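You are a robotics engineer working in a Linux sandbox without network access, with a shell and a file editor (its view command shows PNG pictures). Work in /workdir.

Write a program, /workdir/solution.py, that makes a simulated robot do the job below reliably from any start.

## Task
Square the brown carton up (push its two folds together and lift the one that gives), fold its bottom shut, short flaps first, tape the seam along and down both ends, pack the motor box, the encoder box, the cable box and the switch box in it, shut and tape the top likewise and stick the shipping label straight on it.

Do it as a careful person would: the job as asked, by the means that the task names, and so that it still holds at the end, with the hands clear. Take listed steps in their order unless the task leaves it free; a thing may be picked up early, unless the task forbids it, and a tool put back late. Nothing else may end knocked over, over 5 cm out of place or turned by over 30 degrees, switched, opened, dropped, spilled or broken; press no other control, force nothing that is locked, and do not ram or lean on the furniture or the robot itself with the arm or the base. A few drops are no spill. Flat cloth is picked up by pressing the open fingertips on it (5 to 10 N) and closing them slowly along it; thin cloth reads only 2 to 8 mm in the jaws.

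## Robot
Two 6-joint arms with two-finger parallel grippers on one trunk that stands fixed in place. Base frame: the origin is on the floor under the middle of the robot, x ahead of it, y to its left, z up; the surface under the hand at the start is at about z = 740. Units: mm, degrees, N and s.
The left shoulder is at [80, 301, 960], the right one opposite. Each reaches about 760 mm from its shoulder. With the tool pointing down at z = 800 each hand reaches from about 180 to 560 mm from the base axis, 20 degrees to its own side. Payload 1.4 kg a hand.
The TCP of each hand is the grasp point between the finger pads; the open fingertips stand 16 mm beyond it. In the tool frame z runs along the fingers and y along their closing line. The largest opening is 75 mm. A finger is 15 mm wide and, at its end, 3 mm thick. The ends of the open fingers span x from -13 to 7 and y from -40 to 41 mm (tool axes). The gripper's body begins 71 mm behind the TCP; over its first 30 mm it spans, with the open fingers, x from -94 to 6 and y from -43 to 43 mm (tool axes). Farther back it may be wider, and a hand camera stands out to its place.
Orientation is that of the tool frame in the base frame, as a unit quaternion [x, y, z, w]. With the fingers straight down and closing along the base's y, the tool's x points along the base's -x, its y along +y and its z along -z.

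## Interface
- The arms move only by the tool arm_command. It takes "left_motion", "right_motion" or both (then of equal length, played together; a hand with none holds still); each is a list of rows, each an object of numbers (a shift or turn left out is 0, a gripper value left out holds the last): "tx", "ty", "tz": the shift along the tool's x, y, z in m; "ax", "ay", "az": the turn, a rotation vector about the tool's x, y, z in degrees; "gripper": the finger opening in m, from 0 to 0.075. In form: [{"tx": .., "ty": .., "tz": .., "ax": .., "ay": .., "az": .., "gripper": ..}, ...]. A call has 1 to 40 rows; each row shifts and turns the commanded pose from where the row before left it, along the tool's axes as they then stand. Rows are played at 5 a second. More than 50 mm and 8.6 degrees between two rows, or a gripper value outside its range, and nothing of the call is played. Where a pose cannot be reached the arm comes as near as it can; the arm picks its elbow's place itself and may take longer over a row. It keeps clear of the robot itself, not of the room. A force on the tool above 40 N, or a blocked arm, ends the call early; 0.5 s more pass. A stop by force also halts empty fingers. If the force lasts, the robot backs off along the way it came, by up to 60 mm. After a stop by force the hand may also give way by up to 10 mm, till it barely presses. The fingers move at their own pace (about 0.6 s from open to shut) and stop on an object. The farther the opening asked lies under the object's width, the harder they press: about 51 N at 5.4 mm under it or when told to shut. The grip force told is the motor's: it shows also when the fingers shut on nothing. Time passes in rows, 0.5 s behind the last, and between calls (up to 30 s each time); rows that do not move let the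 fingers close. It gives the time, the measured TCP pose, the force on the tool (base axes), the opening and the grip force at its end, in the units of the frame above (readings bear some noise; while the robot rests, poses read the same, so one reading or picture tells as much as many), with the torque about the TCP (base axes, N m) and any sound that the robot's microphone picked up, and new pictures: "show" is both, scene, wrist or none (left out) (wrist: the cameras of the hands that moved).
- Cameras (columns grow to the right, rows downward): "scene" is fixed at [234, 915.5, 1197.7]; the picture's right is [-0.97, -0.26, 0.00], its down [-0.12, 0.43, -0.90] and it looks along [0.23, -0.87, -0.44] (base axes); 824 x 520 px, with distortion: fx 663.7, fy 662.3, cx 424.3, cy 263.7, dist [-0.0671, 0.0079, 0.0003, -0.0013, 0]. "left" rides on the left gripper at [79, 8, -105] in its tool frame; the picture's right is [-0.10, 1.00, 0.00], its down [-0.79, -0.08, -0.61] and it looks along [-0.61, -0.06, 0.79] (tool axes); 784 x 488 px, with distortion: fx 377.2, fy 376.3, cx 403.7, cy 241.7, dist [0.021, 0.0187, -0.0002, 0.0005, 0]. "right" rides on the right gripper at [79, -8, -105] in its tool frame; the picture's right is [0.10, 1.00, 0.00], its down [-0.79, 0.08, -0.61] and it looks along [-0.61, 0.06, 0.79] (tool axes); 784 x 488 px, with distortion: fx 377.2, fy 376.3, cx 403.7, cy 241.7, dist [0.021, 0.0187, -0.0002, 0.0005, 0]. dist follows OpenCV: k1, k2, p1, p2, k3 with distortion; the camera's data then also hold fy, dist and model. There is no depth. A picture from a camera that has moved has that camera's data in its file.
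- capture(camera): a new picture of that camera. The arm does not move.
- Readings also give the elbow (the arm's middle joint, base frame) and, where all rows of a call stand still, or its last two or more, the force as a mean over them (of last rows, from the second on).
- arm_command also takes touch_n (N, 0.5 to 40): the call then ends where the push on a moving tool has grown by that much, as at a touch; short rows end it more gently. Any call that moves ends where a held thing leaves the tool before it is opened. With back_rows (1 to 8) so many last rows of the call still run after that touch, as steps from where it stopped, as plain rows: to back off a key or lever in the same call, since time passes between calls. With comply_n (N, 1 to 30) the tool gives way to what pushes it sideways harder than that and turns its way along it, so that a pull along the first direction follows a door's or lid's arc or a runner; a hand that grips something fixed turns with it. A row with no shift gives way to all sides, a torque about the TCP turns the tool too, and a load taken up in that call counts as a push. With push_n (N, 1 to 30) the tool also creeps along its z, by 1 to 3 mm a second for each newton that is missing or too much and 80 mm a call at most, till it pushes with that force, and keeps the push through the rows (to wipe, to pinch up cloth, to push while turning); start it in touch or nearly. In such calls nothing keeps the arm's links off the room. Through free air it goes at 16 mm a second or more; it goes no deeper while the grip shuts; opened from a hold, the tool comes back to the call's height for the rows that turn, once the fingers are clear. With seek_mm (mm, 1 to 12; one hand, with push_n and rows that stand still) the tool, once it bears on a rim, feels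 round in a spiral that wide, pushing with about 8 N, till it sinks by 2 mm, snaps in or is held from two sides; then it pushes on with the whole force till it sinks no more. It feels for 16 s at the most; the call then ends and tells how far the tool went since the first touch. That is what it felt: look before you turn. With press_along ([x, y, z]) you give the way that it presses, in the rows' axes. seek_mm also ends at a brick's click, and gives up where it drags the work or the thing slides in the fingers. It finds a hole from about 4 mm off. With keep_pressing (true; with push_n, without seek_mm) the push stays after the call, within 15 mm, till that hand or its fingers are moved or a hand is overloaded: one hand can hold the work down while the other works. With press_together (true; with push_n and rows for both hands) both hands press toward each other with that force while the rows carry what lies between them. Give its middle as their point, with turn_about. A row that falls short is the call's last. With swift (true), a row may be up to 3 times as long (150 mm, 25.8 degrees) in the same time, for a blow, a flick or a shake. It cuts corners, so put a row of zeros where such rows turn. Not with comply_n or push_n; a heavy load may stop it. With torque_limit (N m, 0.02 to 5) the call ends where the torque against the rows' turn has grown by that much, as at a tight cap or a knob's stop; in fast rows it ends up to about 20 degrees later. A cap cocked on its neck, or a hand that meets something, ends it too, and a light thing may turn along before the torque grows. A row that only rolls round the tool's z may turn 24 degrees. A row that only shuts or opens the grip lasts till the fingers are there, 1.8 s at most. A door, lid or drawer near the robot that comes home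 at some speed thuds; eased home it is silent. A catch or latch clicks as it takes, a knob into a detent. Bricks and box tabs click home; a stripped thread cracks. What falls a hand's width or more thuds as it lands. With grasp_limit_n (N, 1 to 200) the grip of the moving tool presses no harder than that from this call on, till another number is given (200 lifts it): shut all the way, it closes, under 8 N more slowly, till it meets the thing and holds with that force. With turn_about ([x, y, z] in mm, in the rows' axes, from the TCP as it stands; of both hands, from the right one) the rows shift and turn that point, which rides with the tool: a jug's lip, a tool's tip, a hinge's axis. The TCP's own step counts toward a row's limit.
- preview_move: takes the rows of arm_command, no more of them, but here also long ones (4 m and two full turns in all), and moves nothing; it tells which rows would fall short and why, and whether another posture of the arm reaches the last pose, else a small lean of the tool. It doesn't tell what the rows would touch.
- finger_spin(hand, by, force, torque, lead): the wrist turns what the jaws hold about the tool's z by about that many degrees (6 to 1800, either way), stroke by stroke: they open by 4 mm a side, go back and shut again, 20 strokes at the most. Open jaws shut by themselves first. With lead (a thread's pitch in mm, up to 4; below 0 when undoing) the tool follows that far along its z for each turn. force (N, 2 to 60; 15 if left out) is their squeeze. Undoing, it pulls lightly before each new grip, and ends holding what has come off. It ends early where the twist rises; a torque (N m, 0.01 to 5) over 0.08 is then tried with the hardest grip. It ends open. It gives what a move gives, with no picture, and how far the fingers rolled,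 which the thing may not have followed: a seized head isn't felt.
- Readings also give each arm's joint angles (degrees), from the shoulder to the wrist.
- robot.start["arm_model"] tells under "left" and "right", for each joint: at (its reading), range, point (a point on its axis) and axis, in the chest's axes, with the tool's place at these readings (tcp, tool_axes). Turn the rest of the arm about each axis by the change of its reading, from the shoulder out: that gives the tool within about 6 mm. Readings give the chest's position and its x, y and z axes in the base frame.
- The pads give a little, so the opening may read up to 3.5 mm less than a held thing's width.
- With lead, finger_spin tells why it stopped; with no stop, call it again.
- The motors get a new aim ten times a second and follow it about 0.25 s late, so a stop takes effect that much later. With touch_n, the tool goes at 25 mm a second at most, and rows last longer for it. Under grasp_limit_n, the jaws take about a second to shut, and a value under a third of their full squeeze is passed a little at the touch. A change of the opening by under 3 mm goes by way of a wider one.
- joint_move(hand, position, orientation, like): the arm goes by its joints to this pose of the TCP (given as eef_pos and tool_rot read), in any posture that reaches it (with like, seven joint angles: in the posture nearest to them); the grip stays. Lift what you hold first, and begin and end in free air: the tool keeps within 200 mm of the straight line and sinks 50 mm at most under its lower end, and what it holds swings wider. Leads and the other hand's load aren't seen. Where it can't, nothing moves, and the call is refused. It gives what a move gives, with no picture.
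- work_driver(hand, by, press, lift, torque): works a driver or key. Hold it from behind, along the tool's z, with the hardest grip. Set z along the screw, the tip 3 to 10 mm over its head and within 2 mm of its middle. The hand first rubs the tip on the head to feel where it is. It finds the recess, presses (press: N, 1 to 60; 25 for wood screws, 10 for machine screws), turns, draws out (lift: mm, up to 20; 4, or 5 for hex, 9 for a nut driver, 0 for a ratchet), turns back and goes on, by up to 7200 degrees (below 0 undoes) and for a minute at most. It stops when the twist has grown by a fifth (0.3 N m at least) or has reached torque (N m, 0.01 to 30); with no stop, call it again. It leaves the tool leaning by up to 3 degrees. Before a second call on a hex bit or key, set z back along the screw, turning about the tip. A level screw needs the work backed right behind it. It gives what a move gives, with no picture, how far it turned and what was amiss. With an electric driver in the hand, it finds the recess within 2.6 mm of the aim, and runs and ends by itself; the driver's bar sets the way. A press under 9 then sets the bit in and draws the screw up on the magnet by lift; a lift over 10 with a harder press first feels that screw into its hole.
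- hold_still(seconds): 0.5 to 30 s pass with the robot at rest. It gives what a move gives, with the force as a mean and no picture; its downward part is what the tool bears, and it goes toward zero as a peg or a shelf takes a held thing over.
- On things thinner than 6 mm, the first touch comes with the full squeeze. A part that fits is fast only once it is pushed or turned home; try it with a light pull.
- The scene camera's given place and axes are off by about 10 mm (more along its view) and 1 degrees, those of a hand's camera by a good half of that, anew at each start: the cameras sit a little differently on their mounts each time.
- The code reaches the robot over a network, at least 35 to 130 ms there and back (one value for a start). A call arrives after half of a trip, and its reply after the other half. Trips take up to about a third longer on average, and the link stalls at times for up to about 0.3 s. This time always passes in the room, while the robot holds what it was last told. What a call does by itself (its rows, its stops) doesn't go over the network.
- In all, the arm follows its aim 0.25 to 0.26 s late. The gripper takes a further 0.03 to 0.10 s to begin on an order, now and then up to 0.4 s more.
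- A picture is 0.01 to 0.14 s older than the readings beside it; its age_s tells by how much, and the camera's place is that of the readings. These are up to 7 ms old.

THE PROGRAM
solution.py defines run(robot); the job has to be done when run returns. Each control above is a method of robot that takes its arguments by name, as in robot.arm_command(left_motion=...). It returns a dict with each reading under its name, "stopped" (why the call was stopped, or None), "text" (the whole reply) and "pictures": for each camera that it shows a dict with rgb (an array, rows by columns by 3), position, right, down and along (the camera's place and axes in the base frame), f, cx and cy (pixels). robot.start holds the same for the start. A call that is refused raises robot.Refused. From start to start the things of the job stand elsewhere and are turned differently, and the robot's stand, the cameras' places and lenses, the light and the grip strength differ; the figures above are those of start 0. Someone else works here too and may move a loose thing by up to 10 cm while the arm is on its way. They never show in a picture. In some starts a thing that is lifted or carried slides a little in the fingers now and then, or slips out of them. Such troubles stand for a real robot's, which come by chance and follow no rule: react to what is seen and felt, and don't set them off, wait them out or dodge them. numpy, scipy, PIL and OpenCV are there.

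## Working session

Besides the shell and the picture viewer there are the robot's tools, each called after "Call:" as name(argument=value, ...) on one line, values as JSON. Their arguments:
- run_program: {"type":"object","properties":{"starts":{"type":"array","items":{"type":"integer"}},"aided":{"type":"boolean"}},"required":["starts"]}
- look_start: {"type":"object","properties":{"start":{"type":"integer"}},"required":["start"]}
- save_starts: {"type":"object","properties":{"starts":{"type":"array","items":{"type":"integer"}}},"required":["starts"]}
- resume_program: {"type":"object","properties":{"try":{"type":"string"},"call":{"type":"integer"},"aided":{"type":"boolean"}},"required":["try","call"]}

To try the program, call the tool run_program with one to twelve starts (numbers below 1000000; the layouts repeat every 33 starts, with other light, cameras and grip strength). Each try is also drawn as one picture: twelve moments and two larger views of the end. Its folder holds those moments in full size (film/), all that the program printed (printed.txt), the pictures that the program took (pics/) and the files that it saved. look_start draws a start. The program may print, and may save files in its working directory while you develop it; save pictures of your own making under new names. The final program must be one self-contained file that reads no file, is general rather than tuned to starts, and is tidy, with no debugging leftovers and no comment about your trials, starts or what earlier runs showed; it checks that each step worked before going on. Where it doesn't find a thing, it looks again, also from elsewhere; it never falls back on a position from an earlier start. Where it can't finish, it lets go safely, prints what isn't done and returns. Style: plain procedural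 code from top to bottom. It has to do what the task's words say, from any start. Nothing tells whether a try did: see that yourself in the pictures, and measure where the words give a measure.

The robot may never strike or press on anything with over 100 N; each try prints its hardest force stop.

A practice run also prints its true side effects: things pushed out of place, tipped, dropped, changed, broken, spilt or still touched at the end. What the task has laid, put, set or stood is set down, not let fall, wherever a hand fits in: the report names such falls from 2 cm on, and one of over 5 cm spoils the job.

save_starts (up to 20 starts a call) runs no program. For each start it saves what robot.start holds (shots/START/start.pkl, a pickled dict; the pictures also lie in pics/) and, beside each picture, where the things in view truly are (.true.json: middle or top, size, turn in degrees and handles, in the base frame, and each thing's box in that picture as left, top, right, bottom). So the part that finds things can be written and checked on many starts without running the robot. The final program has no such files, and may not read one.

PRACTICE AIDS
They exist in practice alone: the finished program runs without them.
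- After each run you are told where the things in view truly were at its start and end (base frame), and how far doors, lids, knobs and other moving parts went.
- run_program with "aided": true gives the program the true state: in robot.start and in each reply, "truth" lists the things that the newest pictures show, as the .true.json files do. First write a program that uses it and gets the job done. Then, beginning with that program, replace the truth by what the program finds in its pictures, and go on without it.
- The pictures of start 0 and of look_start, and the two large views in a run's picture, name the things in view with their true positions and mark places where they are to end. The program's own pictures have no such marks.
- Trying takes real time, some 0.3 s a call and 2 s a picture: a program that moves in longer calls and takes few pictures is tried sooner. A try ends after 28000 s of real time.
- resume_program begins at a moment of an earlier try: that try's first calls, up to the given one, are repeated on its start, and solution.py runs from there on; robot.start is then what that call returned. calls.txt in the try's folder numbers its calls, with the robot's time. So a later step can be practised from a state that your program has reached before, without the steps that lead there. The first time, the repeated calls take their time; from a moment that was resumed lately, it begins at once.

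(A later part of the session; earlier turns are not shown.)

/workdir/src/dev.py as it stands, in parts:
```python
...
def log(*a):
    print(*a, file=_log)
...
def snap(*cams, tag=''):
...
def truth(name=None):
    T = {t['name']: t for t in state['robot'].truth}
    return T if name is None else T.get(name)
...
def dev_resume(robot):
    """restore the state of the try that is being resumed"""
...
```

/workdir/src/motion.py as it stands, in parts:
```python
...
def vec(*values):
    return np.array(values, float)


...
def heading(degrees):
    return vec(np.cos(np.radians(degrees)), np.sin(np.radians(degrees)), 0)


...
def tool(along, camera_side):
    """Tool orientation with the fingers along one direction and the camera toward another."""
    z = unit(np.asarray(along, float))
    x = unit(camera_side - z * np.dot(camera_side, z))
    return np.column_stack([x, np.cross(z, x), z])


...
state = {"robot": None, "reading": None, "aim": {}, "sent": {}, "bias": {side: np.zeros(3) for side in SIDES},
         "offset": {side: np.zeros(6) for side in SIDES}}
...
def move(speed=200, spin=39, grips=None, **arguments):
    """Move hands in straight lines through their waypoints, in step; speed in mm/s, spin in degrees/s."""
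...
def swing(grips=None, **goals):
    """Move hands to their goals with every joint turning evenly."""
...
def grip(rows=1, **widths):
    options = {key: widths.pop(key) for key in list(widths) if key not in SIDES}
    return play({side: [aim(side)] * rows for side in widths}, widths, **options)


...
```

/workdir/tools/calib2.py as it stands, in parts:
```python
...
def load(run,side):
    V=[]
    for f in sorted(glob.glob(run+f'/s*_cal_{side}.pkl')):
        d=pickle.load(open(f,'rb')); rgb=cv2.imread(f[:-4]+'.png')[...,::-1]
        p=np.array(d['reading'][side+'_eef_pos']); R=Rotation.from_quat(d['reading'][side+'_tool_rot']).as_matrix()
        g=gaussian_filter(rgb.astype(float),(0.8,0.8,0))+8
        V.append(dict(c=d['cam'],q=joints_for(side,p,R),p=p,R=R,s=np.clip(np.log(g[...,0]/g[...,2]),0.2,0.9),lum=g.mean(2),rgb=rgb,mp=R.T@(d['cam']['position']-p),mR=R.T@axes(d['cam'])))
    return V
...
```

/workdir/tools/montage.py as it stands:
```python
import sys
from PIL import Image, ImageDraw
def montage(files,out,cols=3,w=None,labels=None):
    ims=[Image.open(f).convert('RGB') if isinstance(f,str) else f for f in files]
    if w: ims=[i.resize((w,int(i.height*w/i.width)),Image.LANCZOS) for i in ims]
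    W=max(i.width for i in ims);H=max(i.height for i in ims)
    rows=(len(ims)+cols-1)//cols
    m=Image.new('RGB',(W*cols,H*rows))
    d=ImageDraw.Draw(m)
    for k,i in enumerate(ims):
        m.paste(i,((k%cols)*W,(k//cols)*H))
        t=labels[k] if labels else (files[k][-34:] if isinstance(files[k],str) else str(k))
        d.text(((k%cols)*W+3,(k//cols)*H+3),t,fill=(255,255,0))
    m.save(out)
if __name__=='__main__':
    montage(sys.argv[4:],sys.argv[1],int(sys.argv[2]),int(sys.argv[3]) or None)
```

```bash
cd /workdir; cat src/dev.py; cat tools/build.sh tools/last.sh; cat tools/body.py; ls exp tools runs
```

```text
# ---------------------------------------------------------------- DEV ONLY
import json, pickle, time
np.set_printoptions(precision=1, suppress=True, linewidth=200)
_log = open('log.txt', 'a', buffering=1)
_n = [0]
def log(*a):
    print(*a, file=_log)
class Spy:
    def __init__(s, r):
        s.r = r; s.start = r.start; s.Refused = r.Refused; s.n = 0; s.truth = r.start.get('truth'); s.t0=time.time(); s.quiet=False
    def __getattr__(s, name):
        def f(**k):
            r = getattr(s.r, name)(**k); s.n += 1
            if 'truth' in r: s.truth = r['truth']
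            if 'time' in r:
                keep = {a: b for a, b in state.items() if a not in ('robot', 'reading')}
                why = r.get('stopped') or 'out of reach' in r['text']
                with open('states.pkl', 'ab') as fh:
                    pickle.dump((s.n, r['time'], r['left_eef_pos'], r['right_eef_pos'], keep, [x for x in SIDES if why and x + '_motion' in k]), fh)
                o = {a: b for a, b in k.items() if 'motion' not in a}
                t = f"#{s.n} t={r['time']} rt={time.time()-s.t0:.0f} {o if o else ''}"
                for side in SIDES:
                    if side + '_motion' in k or name != 'arm_command':
                        state['reading'] = r; p = measured(side)[0]; e = p - state['aim'][side][0]
                        t += f" {side[0].upper()}{p} e{e} F{np.array(r[side+'_wrist_force'])} w{r[side+'_gripper_width']}"
                extra = [l for l in r['text'].split('\n') if not l.startswith(('left_', 'right_', 'time', 'chest', 'left joints', 'right joints'))]
                if not s.quiet or why: log(t, ' ; '.join(extra).replace('the force on the tool changed by as much as was asked; the commanded pose now lies on the row\'s line, as far along as the tool got','touch'))
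            return r
        return f
def snap(*cams, tag=''):
    out = []
    for c in cams:
        pic = picture(c); _n[0] += 1
        name = f's{_n[0]:02d}_{tag}_{c}'
        cv2.imwrite(name + '.png', pic['rgb'][..., ::-1])
        d = {k: v for k, v in pic.items() if k != 'rgb'}
        pickle.dump({'cam': d, 'truth': state['robot'].truth, 'reading': {k: v for k, v in state['reading'].items() if k not in ('pictures', 'text', 'truth')}}, open(name + '.pkl', 'wb'))
        log('snap', name, 'call', state['robot'].n); out.append(pic)
    return out
def truth(name=None):
    T = {t['name']: t for t in state['robot'].truth}
    return T if name is None else T.get(name)
def logtruth(key='carton'):
    o = []
    for n, t in sorted(truth().items()):
        if key in n and 'inside' not in n:
            n = n.replace('brown carton ', '')
            o.append(f"{''.join(w[:2] for w in n.split() if w != 'flap')}={t['now']:.1f}" if 'now' in t else f"{n}@{t.get('centre', t.get('top'))} yaw{t['yaw']} tilt{t.get('tilt')}")
    log('   TRUE', ' '.join(o))
def side_tilt(deg): return turn(X, deg) @ DOWN
def tip(p, R): return (np.asarray(p,float) - 16*R[:,2], R)

OFF = {4: {'left': vec(0.2,0.1,0.3,-1.2,-0.6,2.5), 'right': vec(-1.0,0.6,0.2,-2.2,2.9,-2.1)}, 8: {'left': vec(0.9,-0.5,0.9,0.6,0.2,-0.2), 'right': vec(-0.5,-1.4,1.5,0.2,-0.6,-2.2)}}
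def dev_begin(robot, start=4):
    begin(Spy(robot))
    for side in SIDES:
        state['offset'][side] = OFF[start][side]; resync(side)
def dev_resume(robot):
    """restore the state of the try that is being resumed"""
    import glob
    begin(Spy(robot)); r = robot.start
    for f in sorted(glob.glob('/workdir/runs/*/states.pkl'), reverse=True):
        with open(f, 'rb') as fh:
            while True:
                try: n, t, lp, rp, keep, lost = pickle.load(fh)
                except EOFError: break
                if abs(t - r['time']) < 0.25 and np.abs(np.r_[lp, rp] - np.r_[r['left_eef_pos'], r['right_eef_pos']]).max() < 1.0:
                    state.update(keep)
                    calls = [l.split() for l in open(f.replace('states.pkl', 'calls.txt'))]
                    state['robot'].n = n = min((abs(float(c[1]) - t), int(c[0])) for c in calls if c[3] != 'capture')[1]
                    for side in lost: resync(side)
                    log('resumed', f, n); return True
    log('NO STATE FOUND', r['time'], r['left_eef_pos'], r['right_eef_pos'])
    for side in SIDES:
        state['offset'][side] = OFF[4][side]; resync(side)
def look_pose(side, target, dist, az, el, roll=0):
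    d = np.cos(np.radians(el))*heading(az) - np.sin(np.radians(el))*Z
    R = tool(d, -Z*np.cos(np.radians(el)) - heading(az)*np.sin(np.radians(el)))
    R = turn(d, roll) @ R @ turn(Y, 22)
    cam = target - dist*d
    return cam - R @ vec(79, 8*SIGN[side], -105), R
def tilted(az, tilt, roll=0):
    """tool leaning from straight down toward azimuth az"""
    return turn(Z, az) @ turn(Y, -tilt) @ DOWN @ turn(Z, roll)

_play = play
def play(paths, grips=None, **options):
    for side, path in paths.items():
        m = [margin(side, *pose) for pose in path]
        if min(m) < 3:
            k = int(np.argmin(m)); log('   LOW MARGIN', side, round(min(m), 1), path[k][0], joints_for(side, *path[k]))
    return _play(paths, grips, **options)
def carton_log(keys=('wall',)):
    o = []
    for n, t in sorted(truth().items()):
        if n == 'brown carton': o.append(f"c{t.get('centre')} yaw{t['yaw']} tilt{t.get('tilt')}")
        elif 'now' in t and any(k in n for k in keys) and 'back wall' not in n: o.append(f"{''.join(w[:2] for w in n.split()[2:] if w != 'flap')}={t['now']:.1f}")
    log('   TRUE', ' '.join(o))

_guide=guide
def guide(fresh=False, speed=80, grips=None, **ways):
    n=max(map(len, ways.values())); state['robot'].quiet=True
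    for k in range(n):
        lag=_guide(fresh and k==0, speed, grips, **{s:[w[min(k,len(w)-1)]] for s,w in ways.items()})
        log(f"#{state['robot'].n} t={state['reading']['time']} guide", *[f"{s[0].upper()}{measured(s)[0]} lag{lag[s]} bias{state['bias'][s]} F{force(s)}" for s in ways])
    state['robot'].quiet=False
    return lag
#!/bin/bash
# usage: build.sh exp.py  -> solution.py = motion + dev + exp
cd /workdir; cat src/motion.py src/dev.py "$@" > solution.py; python3 -m py_compile solution.py
#!/bin/bash
# show log of last run and montage of its snaps: last.sh cols width [glob]
cd /workdir; R=${RUN:-$(ls -d runs/* | tail -1)}; echo $R; cut -c1-${CUT:-260} $R/log.txt | grep -v '^snap' | tail -${TAIL:-60}; cat $R/printed.txt | tail -8; python3 tools/montage.py /tmp/a.png ${1:-3} ${2:-600} $R/${3:-s*}.png
import numpy as np
exec(open('/workdir/src/motion.py').read())
from scipy.spatial import cKDTree
np.set_printoptions(precision=1,suppress=True,linewidth=200)
def tilted(az, tilt, roll=0): return turn(Z, az) @ turn(Y, -tilt) @ DOWN @ turn(Z, roll)
def _box(lo,hi,step=10):
    g=[np.linspace(a,b,max(2,int(np.ceil((b-a)/step))+1)) for a,b in zip(lo,hi)]
    return np.stack(np.meshgrid(*g,indexing='ij'),-1).reshape(-1,3)
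def hand_pts(side,w=0):
    """points with radii in tool frame"""
    P=[]
    for z in np.arange(13,-72,-6):
        d=13-z; x0=-13-81*d/84; t=3+d*0.25
        for x in np.linspace(x0,7,max(3,int((7-x0)/8))):
            for s in (1,-1):
                P+=[(x,s*w/2,z,0),(x,s*min(w/2+t,max(43,w/2+3)),z,0)]
    P+=[(*p,0) for p in _box((-94,-43,-101),(6,43,-71))]
    P+=[(-44,0,z,31) for z in np.arange(-110,-190,-10)]
    c=vec(84,8*SIGN[side],-112); P+=[(*(c+p),0) for p in _box((-16,-16,-16),(16,16,16),16)]
    P+=[(*(vec(-14,0,-135)+(c-vec(-14,0,-135))*t),7) for t in np.linspace(0,1,10)]
    return np.array(P,float)
_c={}
def arm_pts(side,p,R,w=0,hand_only=False):
    if (side,w) not in _c: _c[side,w]=hand_pts(side,w)
    H=_c[side,w].copy(); H[:,:3]=p+H[:,:3]@R.T
    if hand_only: return H
    q=joints_for(side,p,R)
    link=lambda a: np.sin(np.radians(a))*heading(q[0])+np.cos(np.radians(a))*Z
    s=SHOULDER[side]+20*heading(q[0]); e=s+264*link(q[1]); k=e+252.2*link(q[1]+q[2]-13.75); wj=k+74*link(q[1]+q[2]+q[3])
    L=[(*(a+(b-a)*t),r) for a,b,r in ((s,e,36),(e,k,34),(k,wj,40)) for t in np.linspace(0,1,12)]
    return np.r_[H,L]
def gap(A,B):
    d=np.linalg.norm(A[:,None,:3]-B[None,:,:3],axis=2)-A[:,None,3]-B[None,:,3]
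    return d.min()
def plate_gap(A,o,e1,e2,l1,l2):
    """plate from o, spanning [0,l1] along e1 and [-l2,l2] along e2, 4 thick"""
    d=A[:,:3]-o; a=d@e1; b=d@e2; n=d@np.cross(e1,e2)
    return (np.sqrt(np.maximum(0,np.maximum(-a,a-l1))**2+np.maximum(0,abs(b)-l2)**2+n**2)-2-A[:,3])
exp:
e1.py
e10.py
e11.py
e12.py
e13.py
e14.py
e15.py
e16.py
e17.py
e18.py
e19.py
e2.py
e20.py
e3.py
e4.py
e5.py
e6.py
e7.py
e8.py
e9.py

runs:
003_start0
004_start0
005_start4
005_start8
006_start4
007_start4
008_start4
009_start4
010_start4
011_start4
012_start4
013_start4
014_start4
015_start4
016_start4
017_start4
018_start4
019_start4
020_start4
021_start4
022_start4
023_start4
024_start4
025_start4
026_start4
027_start4
028_start4
029_start4
030_start4
031_start4
032_start4
033_start4
034_start4

tools:
body.py
build.sh
calib.py
calib2.py
camfit.py
iks2.py
iksearch.py
kin.py
last.sh
montage.py
ortho.py
stiff.py
tops.py
turnsearch.py
```

```bash
cd /workdir; for e in e7 e8 e10 e11 e15 e18 e20; do echo "=== $e"; cat exp/$e.py; done
```

```text
=== e7
def run(robot):
    dev_begin(robot)
    RL, RR = side_tilt(-28), side_tilt(5)
    x = 420; T=(0,0,13)
    swing(left=at((x,236,830),RL,T), right=at((x,-200,830),RR,T), grips={'left':0,'right':0})
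    move(left=at((x,236,750),RL,T), right=at((x,-200,750),RR,T))
    move(left=at((x,236,736),RL,T), right=at((x,-200,736),RR,T), speed=30)
    for f,z in ((3,738),(6,738),(6,756),(9,756),(12,756),(15,756),(18,756),(21,756),(24,756),(27,756),(30,756)):
        move(left=pressing('left',at((x,228,739),RL,T),vec(0,-f,-1)), right=pressing('right',at((x,-191,z),RR,T),vec(0,f,0.5)), speed=40)
        log(f, [rotvec(measured(s)[1]@DOWN.T) for s in SIDES])
        if f>6:
            snap('scene',tag=f's{f}'); carton_log()
            if (truth('brown carton left wall') or truth('brown carton right wall') or {'now':2})['now']>10: break
    snap('left','right')
=== e8
def run(robot):
    dev_resume(robot)
    RL, RR = side_tilt(-28), side_tilt(5)
    x = 420; T=(0,0,13)
    def both(th):
        t=np.radians(th); yc=104-100*np.clip((th-25)/65,0,1)
        f=max(2.5,min(18,18*(8/th)**1.3))
        fold=vec(x,yc-120-170*np.cos(t),744+170*np.sin(t)); left=vec(x,yc+120,744)
        d=unit(left-fold)
        k=np.clip((th-20)/40,0,1)
        return (pressing('left',at(left+vec(0,3+2*k,-5+7*k),side_tilt(-28),T),-f*d), pressing('right',at(fold+vec(0,-6,-9-6*k),side_tilt(5+10*k),T),f*d))
    last=7
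    for ths in ((9,11,13,16,20,25),range(30,61,5),range(65,96,5)):
        w=[both(a) for a in ths]
        move(left=[a for a,b in w],right=[b for a,b in w],speed=80)
        snap('scene',tag=f'a{ths[-1]}'); carton_log()
    p,R=aim('left')
    move(left=[(p+vec(0,25,10),R),(p+vec(0,45,210),R),at((x,4-120+80,945),R,T)],speed=150)
    snap('scene',tag='top'); carton_log()
=== e10
def hold(side,c,u,al,be,gap=0,N=0):
    n=u*SIGN[side]; fwd=np.cross(Z,u)
    z=n*np.cos(np.radians(al))+np.sin(np.radians(al))*(np.cos(np.radians(be))*fwd-np.sin(np.radians(be))*Z)
    P=at(c-(124+gap)*n,tool(z,n),(7,0,14))
    return pressing(side,P,N*n+vec(0,0,0.5*(N>0)),(7,0,14))
def run(robot):
    dev_resume(robot)
    c=vec(423,47,829); u=heading(-88); al=28; b0=28
    def H(c,u,be,gap=0,N=0): return {s:hold(s,c,u,al,be,gap,N) for s in SIDES}
    def seq(L): return {s:[h[s] for h in L] for s in SIDES}
    p,R=aim('left'); move(left=(p+vec(0,0,60),R))
    swing(**H(c+vec(0,0,70),u,b0,45),grips={'left':75,'right':75})
    move(**H(c,u,b0,30))
    move(**H(c,u,b0,0,6),speed=50)
    snap('scene','left','right',tag='hold'); carton_log()
    c1=vec(410,0,876); u1=heading(-90)
    def way(t):
        a=np.radians(90*t); z=740+89*np.cos(a)+136*np.sin(a)+12*np.sin(np.pi*t)**.5
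        p=c+(c1-c)*t; p[2]=z
        return H(p,unit(u+(u1-u)*t),b0+90*t,0,6)
    move(**seq([way(t) for t in np.linspace(0,.5,7)[1:]]),spin=30)
    snap('scene',tag='mid'); carton_log()
    move(**seq([way(t) for t in np.linspace(.5,0.999,7)[1:]]),spin=30)
    snap('scene',tag='end'); carton_log()
    move(**H(c1,u1,b0+90,30),speed=50)
    snap('scene','left','right',tag='rel'); logtruth()
=== e11
def run(robot):
    dev_resume(robot)
    c=vec(394,1,923.5); u=heading(-92); T=(-3,0,13)
    def P(side,a,r=58,gap=8,tau=30,f=0):
        n=u*SIGN[side]; t=np.radians(a); k=np.radians(tau)
        R=tool(n*np.sin(k)-Z*np.cos(k),-n); out=(-np.cos(t)*n+np.sin(t)*Z)
        return pressing(side,at(c-120*n+r*(np.sin(t)*n+np.cos(t)*Z)+gap*out,R,T),-f*out)
    def H(*a,**k): return {s:P(s,*a,**k) for s in SIDES}
    def seq(L): return {s:[h[s] for h in L] for s in SIDES}
    move(**H(130,tau=18,f=4),speed=60)
    snap('scene',tag=f'a'); carton_log(('wall','flap'))
    for a in (140,150):
        move(**H(a,tau=18,f=4.5),speed=60)
        snap('scene',tag=f'a{a}'); carton_log(('wall','flap'))
    move(**seq([H(b,tau=25) for b in range(140,69,-10)]+[H(50,r=70,gap=30)]),speed=80)
    snap('scene',tag='rel'); carton_log(('wall','flap'))
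=== e15
def short():
    rb=state['robot']
    c=vec(394,1,923.5); u=heading(-92); T=(-3,0,13)
    def P(side,a,r=58,gap=8,tau=30,f=0):
        n=u*SIGN[side]; t=np.radians(a); k=np.radians(tau)
        R=tool(n*np.sin(k)-Z*np.cos(k),-n); out=(-np.cos(t)*n+np.sin(t)*Z)
        return pressing(side,at(c-120*n+r*(np.sin(t)*n+np.cos(t)*Z)+gap*out,R,T),-f*out)
    def H(*a,**k): return {s:P(s,*a,**k) for s in SIDES}
    def seq(L): return {s:[h[s] for h in L] for s in SIDES}
    move(**H(151,tau=16,f=4.3),speed=100)
    rb.hold_still(seconds=5)
    snap('scene',tag=f'a'); carton_log(('bottom flap',))
    move(**seq([H(b,tau=25) for b in range(130,69,-20)]+[H(50,r=70,gap=30)]),speed=120)
def run(robot):
    dev_resume(robot); short()
    c=vec(395.5,0,927.5); u=heading(-92); fwd=np.cross(Z,u)
    def RL(k=25): k=np.radians(k); return tool(u*np.sin(k)-Z*np.cos(k),-u)
    def RR(): return tilted(40,35,30)
    def P(side,a,r=65,gap=6,f=0,w=0):
        n=fwd*SIGN[side]; t=np.radians(a); out=(-np.cos(t)*n+np.sin(t)*Z)
        R,T,y=(RL(),(0,0,13),-20-0.3*a) if side=='left' else (RR(),(3,0,13),10+0.25*a)
        if side=='right': gap+=2+max(0,20*np.tan(np.radians(30-a)))
        p=c+y*u-86.5*n+r*(np.sin(t)*n+np.cos(t)*Z)+gap*out+n*w/2
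        return pressing(side,at(p,R,T),-f*out)
    def H(*a,**k): return {s:P(s,*a,**k) for s in SIDES}
    def seq(L): return {s:[h[s] for h in L] for s in SIDES}
    p,R=aim('left');p2,R2=aim('right')
    move(left=(p+vec(0,30,45),turn(X,-10)@R),right=(p2+vec(0,-30,45),turn(X,10)@R2))
    swing(**H(0,r=105,gap=8))
    move(**H(0,gap=12))
    snap('scene',tag='pre'); carton_log(('wall','bottom flap'))
    F=lambda a: 4.5*min(1,a/60)
    move(**seq([H(a,f=F(a)) for a in (0,10,20,30,40)]),speed=60)
    snap('scene',tag='a40'); carton_log(('wall','bottom flap'))
    move(**seq([H(a,f=F(a)) for a in (50,60,70)]),speed=60)
    snap('scene',tag='a70'); carton_log(('wall','bottom flap'))
    move(right=[P('right',80,f=6,gap=3),P('right',90,f=8,gap=2)],speed=60)
    move(left=P('left',70,f=4,w=44),grips={'left':44},speed=50)
    snap('scene',tag='open'); carton_log(('wall','bottom flap'))
    move(left=[P('left',80,f=6,w=44,gap=4),P('left',90,f=15,w=44,gap=3)],speed=50)
    snap('scene',tag='shut'); carton_log(('wall','bottom flap'))
    p,R=aim('right'); move(right=[(p+vec(0,-10,50),R),(p+vec(-20,-200,80),R)])
    snap('scene','left',tag='held'); carton_log(('wall','bottom flap'))
=== e18
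def run(robot):
    dev_resume(robot); rb=state['robot']
    c=vec(395.5,0,927.5); u=heading(-92); fwd=np.cross(Z,u)
    def P(s,a,R,du,r=60,gap=5,f=0,w=0,extra=0):
        side='left' if s>0 else 'right'
        n=fwd*s; t=np.radians(a); out=(-np.cos(t)*n+np.sin(t)*Z)
        p=c+du*u-86.5*n+r*(np.sin(t)*n+np.cos(t)*Z)+gap*out+n*w/2
        return pressing(side,at(p,R,(0,0,13)),-f*out+extra)
    A,B=(vec(0,0,0),tilted(45,38,-35)),(vec(0,0,0),tilted(90,35,15))
    F=lambda a: 7.5*min(1,(a+2)/17)
    def far(a,gap=5,**k): return P(-1,a,between(A,B,np.clip(a/70,0,1))[1],20,gap=gap+max(0,22*np.tan(np.radians(24-a))),**k)
    brace=lambda f,**k: P(1,0,tilted(-50,50,0),20,f=f,**{'r':30,'gap':7,**k})
    p,R=aim('left');p2,R2=aim('right')
    move(left=(p+vec(0,30,45),turn(X,-10)@R),right=(p2+vec(0,-30,45),turn(X,10)@R2))
    swing(left=brace(0,r=110,gap=25),right=far(0,r=105,gap=8))
    move(left=brace(0,gap=20),right=far(0,gap=14))
    S=(0,8,16,24,32,40,50)
    move(left=[brace(0.8*F(a)*np.cos(np.radians(a+15))) for a in S],right=[far(a,f=F(a)*(0.8+0.2*min(1,a/30))) for a in S],speed=60)
    snap('scene',tag='a50'); carton_log(('wall','bottom flap'))
    move(left=[brace(0,gap=15),brace(0,gap=50,r=70)],right=[far(60,f=8),far(70,f=8)],speed=80)
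    move(right=[far(80,f=9,gap=3),far(90,f=18,gap=2)],speed=60)
    snap('scene',tag='far'); carton_log(('wall','bottom flap'))
    near=lambda a,**k: P(1,a,tilted(-88,42,0),-45,**{'w':44,'gap':3,**k})
    swing(left=near(0,r=115,gap=10),grips={'left':44})
    move(left=near(0,gap=10))
    S=(0,8,16,24,32,40,50,60,70,80)
    move(left=[near(a,f=F(a)*1.1) for a in S],right=[far(90,f=18,gap=2,extra=-fwd*0.6*F(a)*np.cos(np.radians(a))) for a in S],speed=60)
    snap('scene',tag='near'); carton_log(('wall','bottom flap'))
    move(left=near(90,f=20,gap=2),speed=60)
    move(right=[far(90,gap=2),far(90,gap=50)],speed=100)
    p,R=aim('right'); move(right=(p+vec(-40,-250,20),R))
    snap('scene','left',tag='held'); carton_log(('wall','bottom flap'))
=== e20
def run(robot):
    dev_resume(robot); rb=state['robot']
    c=vec(382.5,1,927.5); u=heading(-92); fwd=np.cross(Z,u)
    def P(s,a,R,du,r=60,gap=5,f=0,w=0,extra=0):
        side='left' if s>0 else 'right'
        n=fwd*s; t=np.radians(a); out=(-np.cos(t)*n+np.sin(t)*Z)
        p=c+du*u-86.5*n+r*(np.sin(t)*n+np.cos(t)*Z)+gap*out+n*w/2
        return pressing(side,at(p,R,(0,0,13)),-f*out+extra)
    F=lambda a: 8*min(1,(a+2)/17)
    far=lambda **k: P(-1,90,tilted(90,35,15),22,r=53,gap=2,**k)
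    near=lambda a,**k: P(1,a,tilted(-88,42,0),-45,**{'w':44,'gap':3,'r':66,**k})
    swing(left=near(0,r=115,gap=15),grips={'left':44})
    move(left=near(0,gap=15))
    for a in (0,8,16,26,38,50,65,80):
        move(left=near(a,f=F(a)),right=far(f=18,extra=-fwd*F(a)*np.cos(np.radians(a))),speed=80)
        snap('scene',tag='near'); carton_log(('bottom flap','top flap'))
    move(left=near(90,f=20,gap=2),speed=60)
    move(right=[far(),(far()[0]+50*Z,far()[1])],speed=100)
    p,R=aim('right'); move(right=(p+vec(0,-200,0),R))
    snap('scene','left',tag='held'); carton_log(('wall','bottom flap'))
```

View /workdir/start0/pics/000_scene.png

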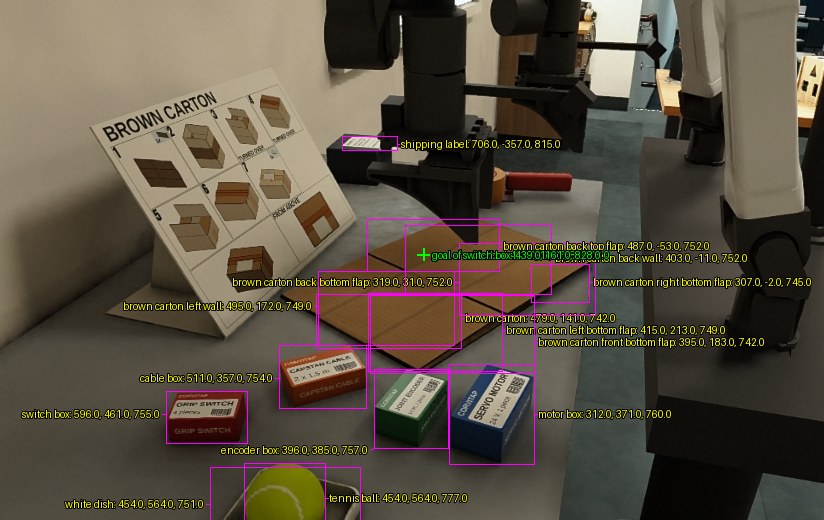

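```bash
cd /workdir; ls runs/034_start4 runs/034_start4/film; tail -5 runs/034_start4/calls.txt; python3 - <<'E'
import json
t=json.load(open('shots/4/pics/000_scene.true.json'))
for k,v in t.items():
    if isinstance(v,list):
        for x in v: print(x)
    else: print(k,v)
E
python3 tools/montage.py /tmp/a.png 2 800 runs/034_start4/s09*.png runs/034_start4/s10*.png shots/4/pics/000_scene.png shots/4/pics/000_right.png
```

```text
runs/034_start4:
calls.txt
film
film.png
log.txt
pics
printed.txt
s01_near_scene.pkl
s01_near_scene.png
s02_near_scene.pkl
s02_near_scene.png
s03_near_scene.pkl
s03_near_scene.png
s04_near_scene.pkl
s04_near_scene.png
s05_near_scene.pkl
s05_near_scene.png
s06_near_scene.pkl
s06_near_scene.png
s07_near_scene.pkl
s07_near_scene.png
s08_near_scene.pkl
s08_near_scene.png
s09_held_scene.pkl
s09_held_scene.png
s10_held_left.pkl
s10_held_left.png
solution.py
states.pkl

runs/034_start4/film:
00_66s.png
01_72s.png
02_83s.png
03_83s.png
04_84s.png
05_85s.png
06_87s.png
07_88s.png
08_89s.png
09_90s.png
10_96s.png
11_96s.png
81 92.0 s arm_command
82 94.2 s arm_command
83 95.8 s arm_command
84 95.8 s capture
85 95.9 s capture
time_s 0.0
{'name': 'brown carton', 'centre': [430.0, 105.0, 742.0], 'size': [240.0, 101.0, 4.0], 'yaw': -90.0, 'tilt': 0, 'foot_top_z': [740.0, 743.0]}
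{'name': 'motor box', 'centre': [492.0, 329.0, 760.0], 'size': [100.0, 55.0, 40.0], 'yaw': -51.0, 'tilt': 0, 'foot_top_z': [740.0, 780.0], 'box': [325, 220, 387, 261]}
{'name': 'brown carton inside', 'top': [385.0, 105.0, 828.0], 'size': [228.0, 158.0], 'yaw': -90.0}
{'name': 'encoder box', 'centre': [512.0, 459.0, 757.0], 'size': [75.0, 50.0, 35.0], 'yaw': -89.0, 'tilt': 0, 'foot_top_z': [740.0, 775.0], 'box': [328, 199, 363, 224]}
{'name': 'cable box', 'centre': [634.0, 184.0, 754.0], 'size': [85.0, 52.0, 28.0], 'yaw': -118.0, 'tilt': 0, 'foot_top_z': [740.0, 768.0], 'box': [445, 243, 477, 280]}
{'name': 'switch box', 'centre': [625.0, 440.0, 755.0], 'size': [70.0, 45.0, 30.0], 'yaw': 146.0, 'tilt': 0, 'foot_top_z': [740.0, 770.0], 'box': [382, 200, 420, 224]}
{'name': 'shipping label', 'centre': [625.0, -335.0, 815.0], 'size': [76.0, 114.0, 0.0], 'yaw': -90.0, 'tilt': 0, 'foot_top_z': [814.0, 816.0], 'box': [606, 376, 739, 447]}
{'name': 'tennis ball', 'centre': [360.0, 500.0, 777.0], 'size': [66.0, 66.0, 66.0], 'yaw': -90.0, 'tilt': 0, 'foot_top_z': [744.0, 810.0], 'box': [249, 215, 257, 225]}
{'name': 'brown carton back bottom flap', 'centre': [336.0, -65.0, 752.0], 'handles': [[301.0, -104.0, 752.0]], 'moves': 'turns', 'axis': [0.0, -1.0, 0.0], 'pivot': [379.0, -65.0, 752.0], 'now': 0.0, 'shut_open': [90.0, 0.0], 'box': [282, 329, 402, 452]}
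{'name': 'brown carton right bottom flap', 'centre': [340.0, -100.0, 745.0], 'handles': [[305.0, -73.0, 744.0]], 'moves': 'turns', 'axis': [0.0, 1.0, -0.03], 'pivot': [383.0, -100.0, 745.0], 'now': -0.0, 'shut_open': [90.0, 0.0], 'box': [333, 431, 405, 453]}
{'name': 'white dish', 'centre': [360.0, 500.0, 751.0], 'size': [100.0, 100.0, 22.0], 'yaw': -90.0, 'tilt': 0, 'foot_top_z': [740.0, 762.0], 'box': [237, 211, 296, 239]}
{'name': 'brown carton back wall', 'centre': [430.0, -65.0, 752.0], 'moves': 'turns', 'axis': [-1.0, 0.0, 0.0], 'pivot': [430.0, -185.0, 750.0], 'now': 178.0, 'shut_open': [90.0, 0.0], 'box': [340, 314, 483, 432]}
{'name': 'brown carton front bottom flap', 'centre': [336.0, 105.0, 742.0], 'handles': [[301.0, 144.0, 742.0]], 'moves': 'turns', 'axis': [0.0, 1.0, 0.0], 'pivot': [379.0, 105.0, 742.0], 'now': 0.0, 'shut_open': [90.0, 0.0], 'box': [260, 294, 339, 375]}
{'name': 'brown carton right wall', 'centre': [430.0, -100.0, 745.0], 'moves': 'turns', 'axis': [-1.0, 0.0, 0.0], 'pivot': [430.0, -15.0, 743.0], 'now': 2.0, 'shut_open': [90.0, 0.0], 'box': [405, 412, 480, 434]}
{'name': 'blue shorts', 'centre': [26.0, 643.0, 766.0], 'corners': [[-19.0, 562.0, 749.0], [106.0, 577.0, 747.0], [82.0, 756.0, 752.0], [-52.0, 693.0, 746.0]], 'top_z': 823.0, 'own_corners': [[76.0, 628.0, 741.0], [-6.0, 598.0, 741.0], [-17.0, 655.0, 761.0], [-9.0, 674.0, 741.0]], 'lies_open': 0.28, 'neck': [-56.0, 623.0, 759.0], 'box': [115, 192, 122, 201]}
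{'name': 'brown carton left bottom flap', 'centre': [340.0, 140.0, 749.0], 'handles': [[305.0, 113.0, 750.0]], 'moves': 'turns', 'axis': [0.0, -1.0, 0.03], 'pivot': [383.0, 140.0, 749.0], 'now': 0.0, 'shut_open': [90.0, 0.0], 'box': [262, 282, 343, 341]}
```

View /tmp/a.png

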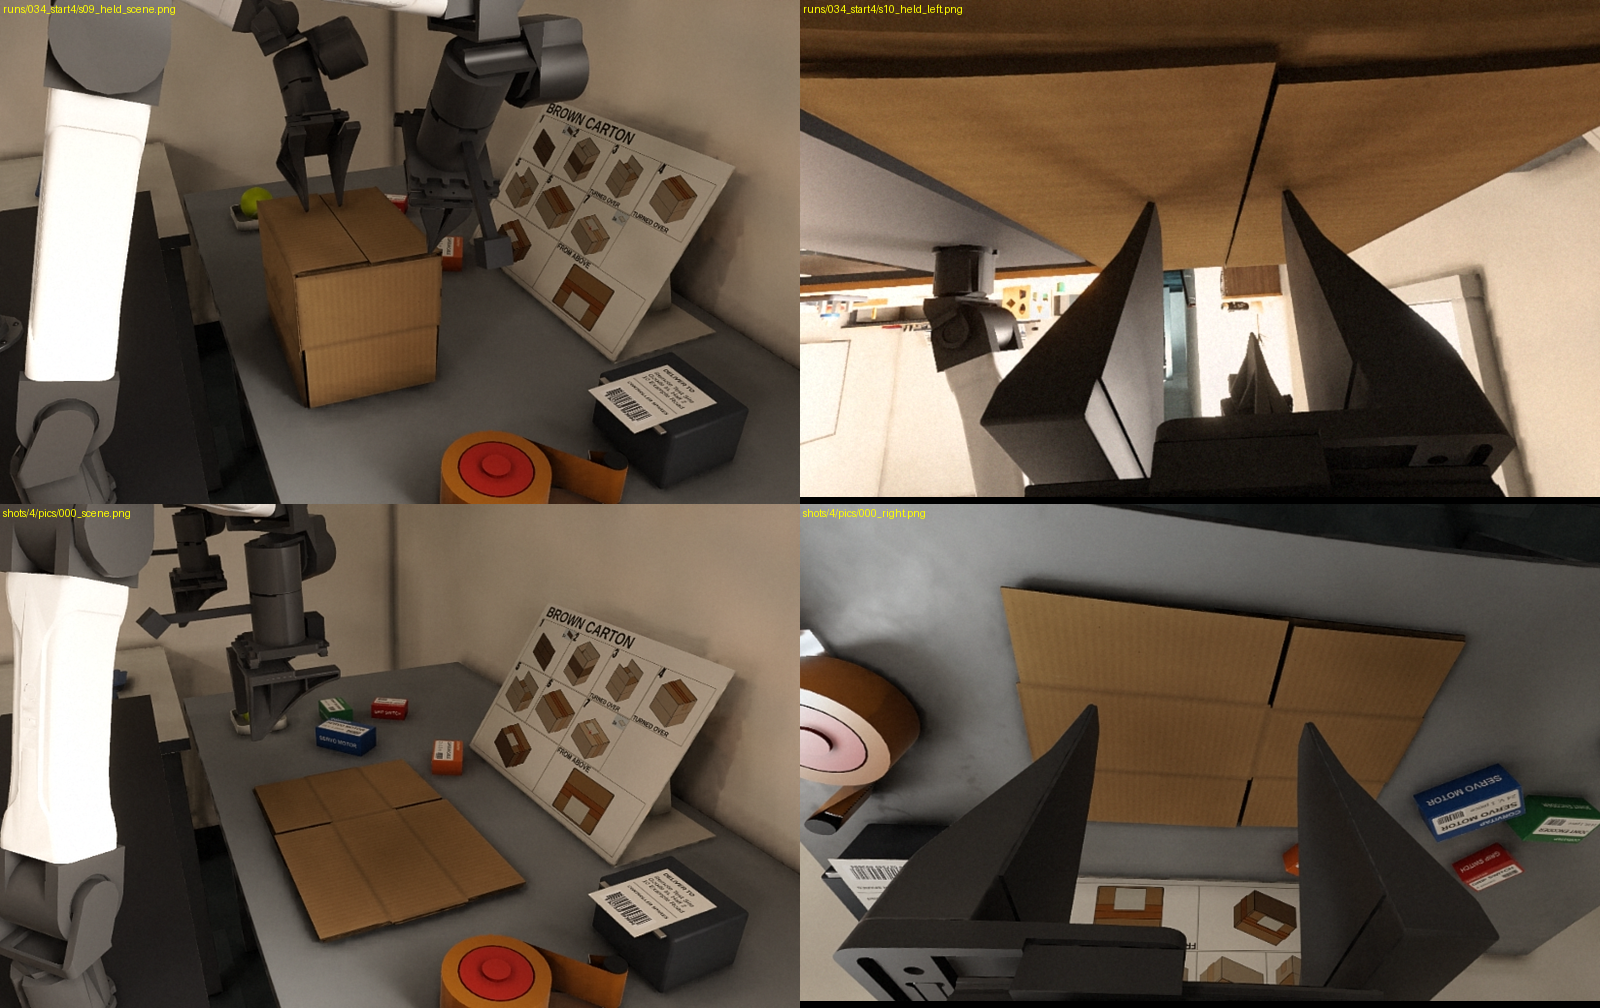

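```bash
cd /workdir; cat > exp/e21.py <<'E'
def gun_log():
    for n,t in truth().items():
        if 'tape' in n: log('   TRUE',{k:v for k,v in t.items() if k!='box'})
def run(robot):
    dev_resume(robot); rb=state['robot']
    def G(h,yaw,a0,z,flip):
        a=heading(yaw); return (vec(h[0],h[1],z)+a0*a, tool(-Z,a if flip else -a))
    h0,y0,h1,y1=(305,-389),10,(300,-420),75
    swing(right=G(h0,y0,10,900,0),grips={'right':60})
    snap('right',tag='pre'); gun_log()
    move(right=G(h0,y0,10,766,0),speed=120)
    grip(right=0)
    snap('right',tag='grip'); gun_log()
    move(right=[G(h0,y0,10,772,0),G(h1,y1,10,772,0),G(h1,y1,10,766,0)],speed=100)
    grip(right=60)
    move(right=G(h1,y1,10,850,0))
    snap('scene','right',tag='turned'); gun_log()
    swing(right=G(h1,y1,45,850,1))
    snap('scene','right',tag='flip'); gun_log()
E
tools/build.sh exp/e21.py
```

```text
(no output)
```

Call:
resume_program(try="034_start4", call=83, aided=true)

```text
start 4: the program ran to its end; ended at 113 s after 13 calls; force stops 0; side effects: spares carton back bottom is still touched; spares carton front bottom is still touched; picture: runs/035_start4/film.png
truly, at the start (base frame, mm): brown carton middle [430.0, 105.0, 742.0], turned -90.0 degrees; motor box middle [492.0, 329.0, 760.0], turned -51.0 degrees; brown carton inside top [385.0, 105.0, 828.0], turned -90.0 degrees; encoder box middle [512.0, 459.0, 757.0], turned -89.0 degrees; cable box middle [634.0, 184.0, 754.0], turned -118.0 degrees; switch box middle [625.0, 440.0, 755.0], turned 146.0 degrees; shipping label middle [625.0, -335.0, 815.0], turned -90.0 degrees; tennis ball middle [360.0, 500.0, 777.0], turned -90.0 degrees; brown carton back bottom flap middle [336.0, -65.0, 752.0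], turned to 0.0 degrees (shut 90.0, open 0.0); brown carton right bottom flap middle [340.0, -100.0, 745.0], turned to -0.0 degrees (shut 90.0, open 0.0); white dish middle [360.0, 500.0, 751.0], turned -90.0 degrees; brown carton back wall middle [430.0, -65.0, 752.0], turned to 178.0 degrees (shut 90.0, open 0.0); brown carton front bottom flap middle [336.0, 105.0, 742.0], turned to 0.0 degrees (shut 90.0, open 0.0); brown carton right wall middle [430.0, -100.0, 745.0], turned to 2.0 degrees (shut 90.0, open 0.0); blue shorts middle [26.0, 643.0, 766.0], its own corners (two of the hem, then the upper outer ends) [[76.0, 628.0, 741.0], [-6.0, 598.0, 741.0], [-17.0, 655.0, 761.0], [-9.0, 674.0, 741.0]], the middle of its top edge [-56.0, 623.0, 759.0], 28% lying open; brown carton left bottom flap middle [340.0, 140.0, 749.0], turned to 0.0 degrees (shut 90.0, open 0.0)
truly, at the end (base frame, mm): brown carton middle [298.0, 4.0, 876.0], turned -92.0 degrees; cable box middle [634.0, 184.0, 754.0], turned -118.0 degrees; shipping label middle [625.0, -335.0, 815.0], turned -90.0 degrees; brown carton front bottom flap middle [341.0, 2.0, 927.0], turned to 90.3 degrees (shut 90.0, open 0.0); brown carton back bottom flap middle [428.0, -7.0, 927.0], turned to 90.3 degrees (shut 90.0, open 0.0); red tape gun middle [319.0, -323.0, 769.0], turned 74.0 degrees; brown carton back wall middle [472.0, -8.0, 876.0], turned to 92.2 degrees (shut 90.0, open 0.0); brown carton right bottom flap middle [384.0, -81.0, 921.0], turned to 92.4 degrees (shut 90.0, open 0.0); brown carton front top flap middle [298.0, 4.0, 783.0], turned to 0.0 degrees (shut 90.0, open 0.0); brown carton right wall middle [381.0, -124.0, 876.0], turned to 87.8 degrees (shut 90.0, open 0.0); brown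 carton back top flap middle [469.0, -8.0, 783.0], turned to 2.9 degrees (shut 90.0, open 0.0); brown carton right top flap middle [381.0, -124.0, 786.0], turned to -0.0 degrees (shut 90.0, open 0.0); label feeder middle [651.0, -335.0, 777.0], turned -90.0 degrees; leaflet middle [799.0, 20.0, 873.0], turned -90.0 degrees
truly, parts that move: brown carton back bottom flap turns from 90 (shut) to 0 (open) degrees: 0 at the start, 0 to 90.4 on the way, 90.3 at the end; brown carton right bottom flap turns from 90 (shut) to 0 (open) degrees: -0 at the start, -0 to 92.4 on the way, 92.4 at the end; brown carton back wall turns from 90 (shut) to 0 (open) degrees: 178 at the start, 92.2 to 178 on the way, 92.2 at the end; brown carton front bottom flap turns from 90 (shut) to 0 (open) degrees: 0 at the start, 0 to 90.3 on the way, 90.3 at the end; brown carton right wall turns from 90 (shut) to 0 (open) degrees: 2 at the start, 2 to 87.8 on the way, 87.8 at the end; brown carton left bottom flap turns from 90 (shut) to 0 (open) degrees: 0 at the start, 0 to 91.5 on the way, 91.5 at the end; brown carton left wall turns from 90 (shut) to 0 (open) degrees: 87.7 at the start, 87.7 to 87.8 on the way, 87.8 at the end; brown carton back top flap turns from 90 (shut) to 0 (open) degrees: 1.7 at the start, 1.5 to 2.9 on the way, 2.9 at the end
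```

```bash
cd /workdir; CUT=300 tools/last.sh 3 620
```

```text
runs/035_start4
resumed /workdir/runs/034_start4/states.pkl 83
#84 t=98.3 rt=3  R[ 315.1 -386.8  899.1] e[ 0.3  0.5 -0.9] F[-2.6  0.8 -1. ] w59.6 
   TRUE {'name': 'red tape gun', 'centre': [394.0, -356.0, 769.0], 'size': [307.0, 125.0, 58.0], 'yaw': 10.0, 'tilt': 0, 'foot_top_z': [740.0, 798.0], 'handles': [[305.0, -389.0, 769.0]]}
#86 t=100.2 rt=7  R[ 317.7 -388.9  769. ] e[ 2.9 -1.6  3. ] F[-1.2  0.9  1.9] w59.6 
#87 t=101.2 rt=10  R[ 317.9 -388.3  768.5] e[ 3.1 -1.   2.5] F[-1.1  0.5  0.5] w21.8 
   TRUE {'name': 'red tape gun', 'centre': [394.0, -357.0, 769.0], 'size': [307.0, 125.0, 58.0], 'yaw': 11.0, 'tilt': 0, 'foot_top_z': [740.0, 798.0], 'handles': [[305.0, -392.0, 769.0]]}
#89 t=104.0 rt=16  R[ 314.4 -409.3  770.6] e[11.8  1.1  4.6] F[1.5 0.9 5. ] w21.8 
#90 t=105.0 rt=18  R[ 312.5 -410.7  769.1] e[ 9.9 -0.3  3.1] F[-0.3  0.8  1.4] w59.8 
#91 t=106.1 rt=20  R[ 303.2 -408.   846.1] e[ 0.6  2.3 -3.9] F[-0.2  0.3 -1.1] w59.8 
   TRUE {'name': 'red tape gun', 'centre': [319.0, -323.0, 769.0], 'size': [307.0, 125.0, 58.0], 'yaw': 74.0, 'tilt': 0, 'foot_top_z': [740.0, 798.0], 'handles': [[310.0, -418.0, 769.0]]}
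#94 t=112.9 rt=32  R[ 310.4 -377.1  848.8] e[-1.2 -0.6 -1.2] F[-0.8  1.  -0.4] w59.8 
   TRUE {'name': 'red tape gun', 'centre': [319.0, -323.0, 769.0], 'size': [307.0, 125.0, 58.0], 'yaw': 74.0, 'tilt': 0, 'foot_top_z': [740.0, 798.0], 'handles': [[310.0, -418.0, 769.0]]}
```

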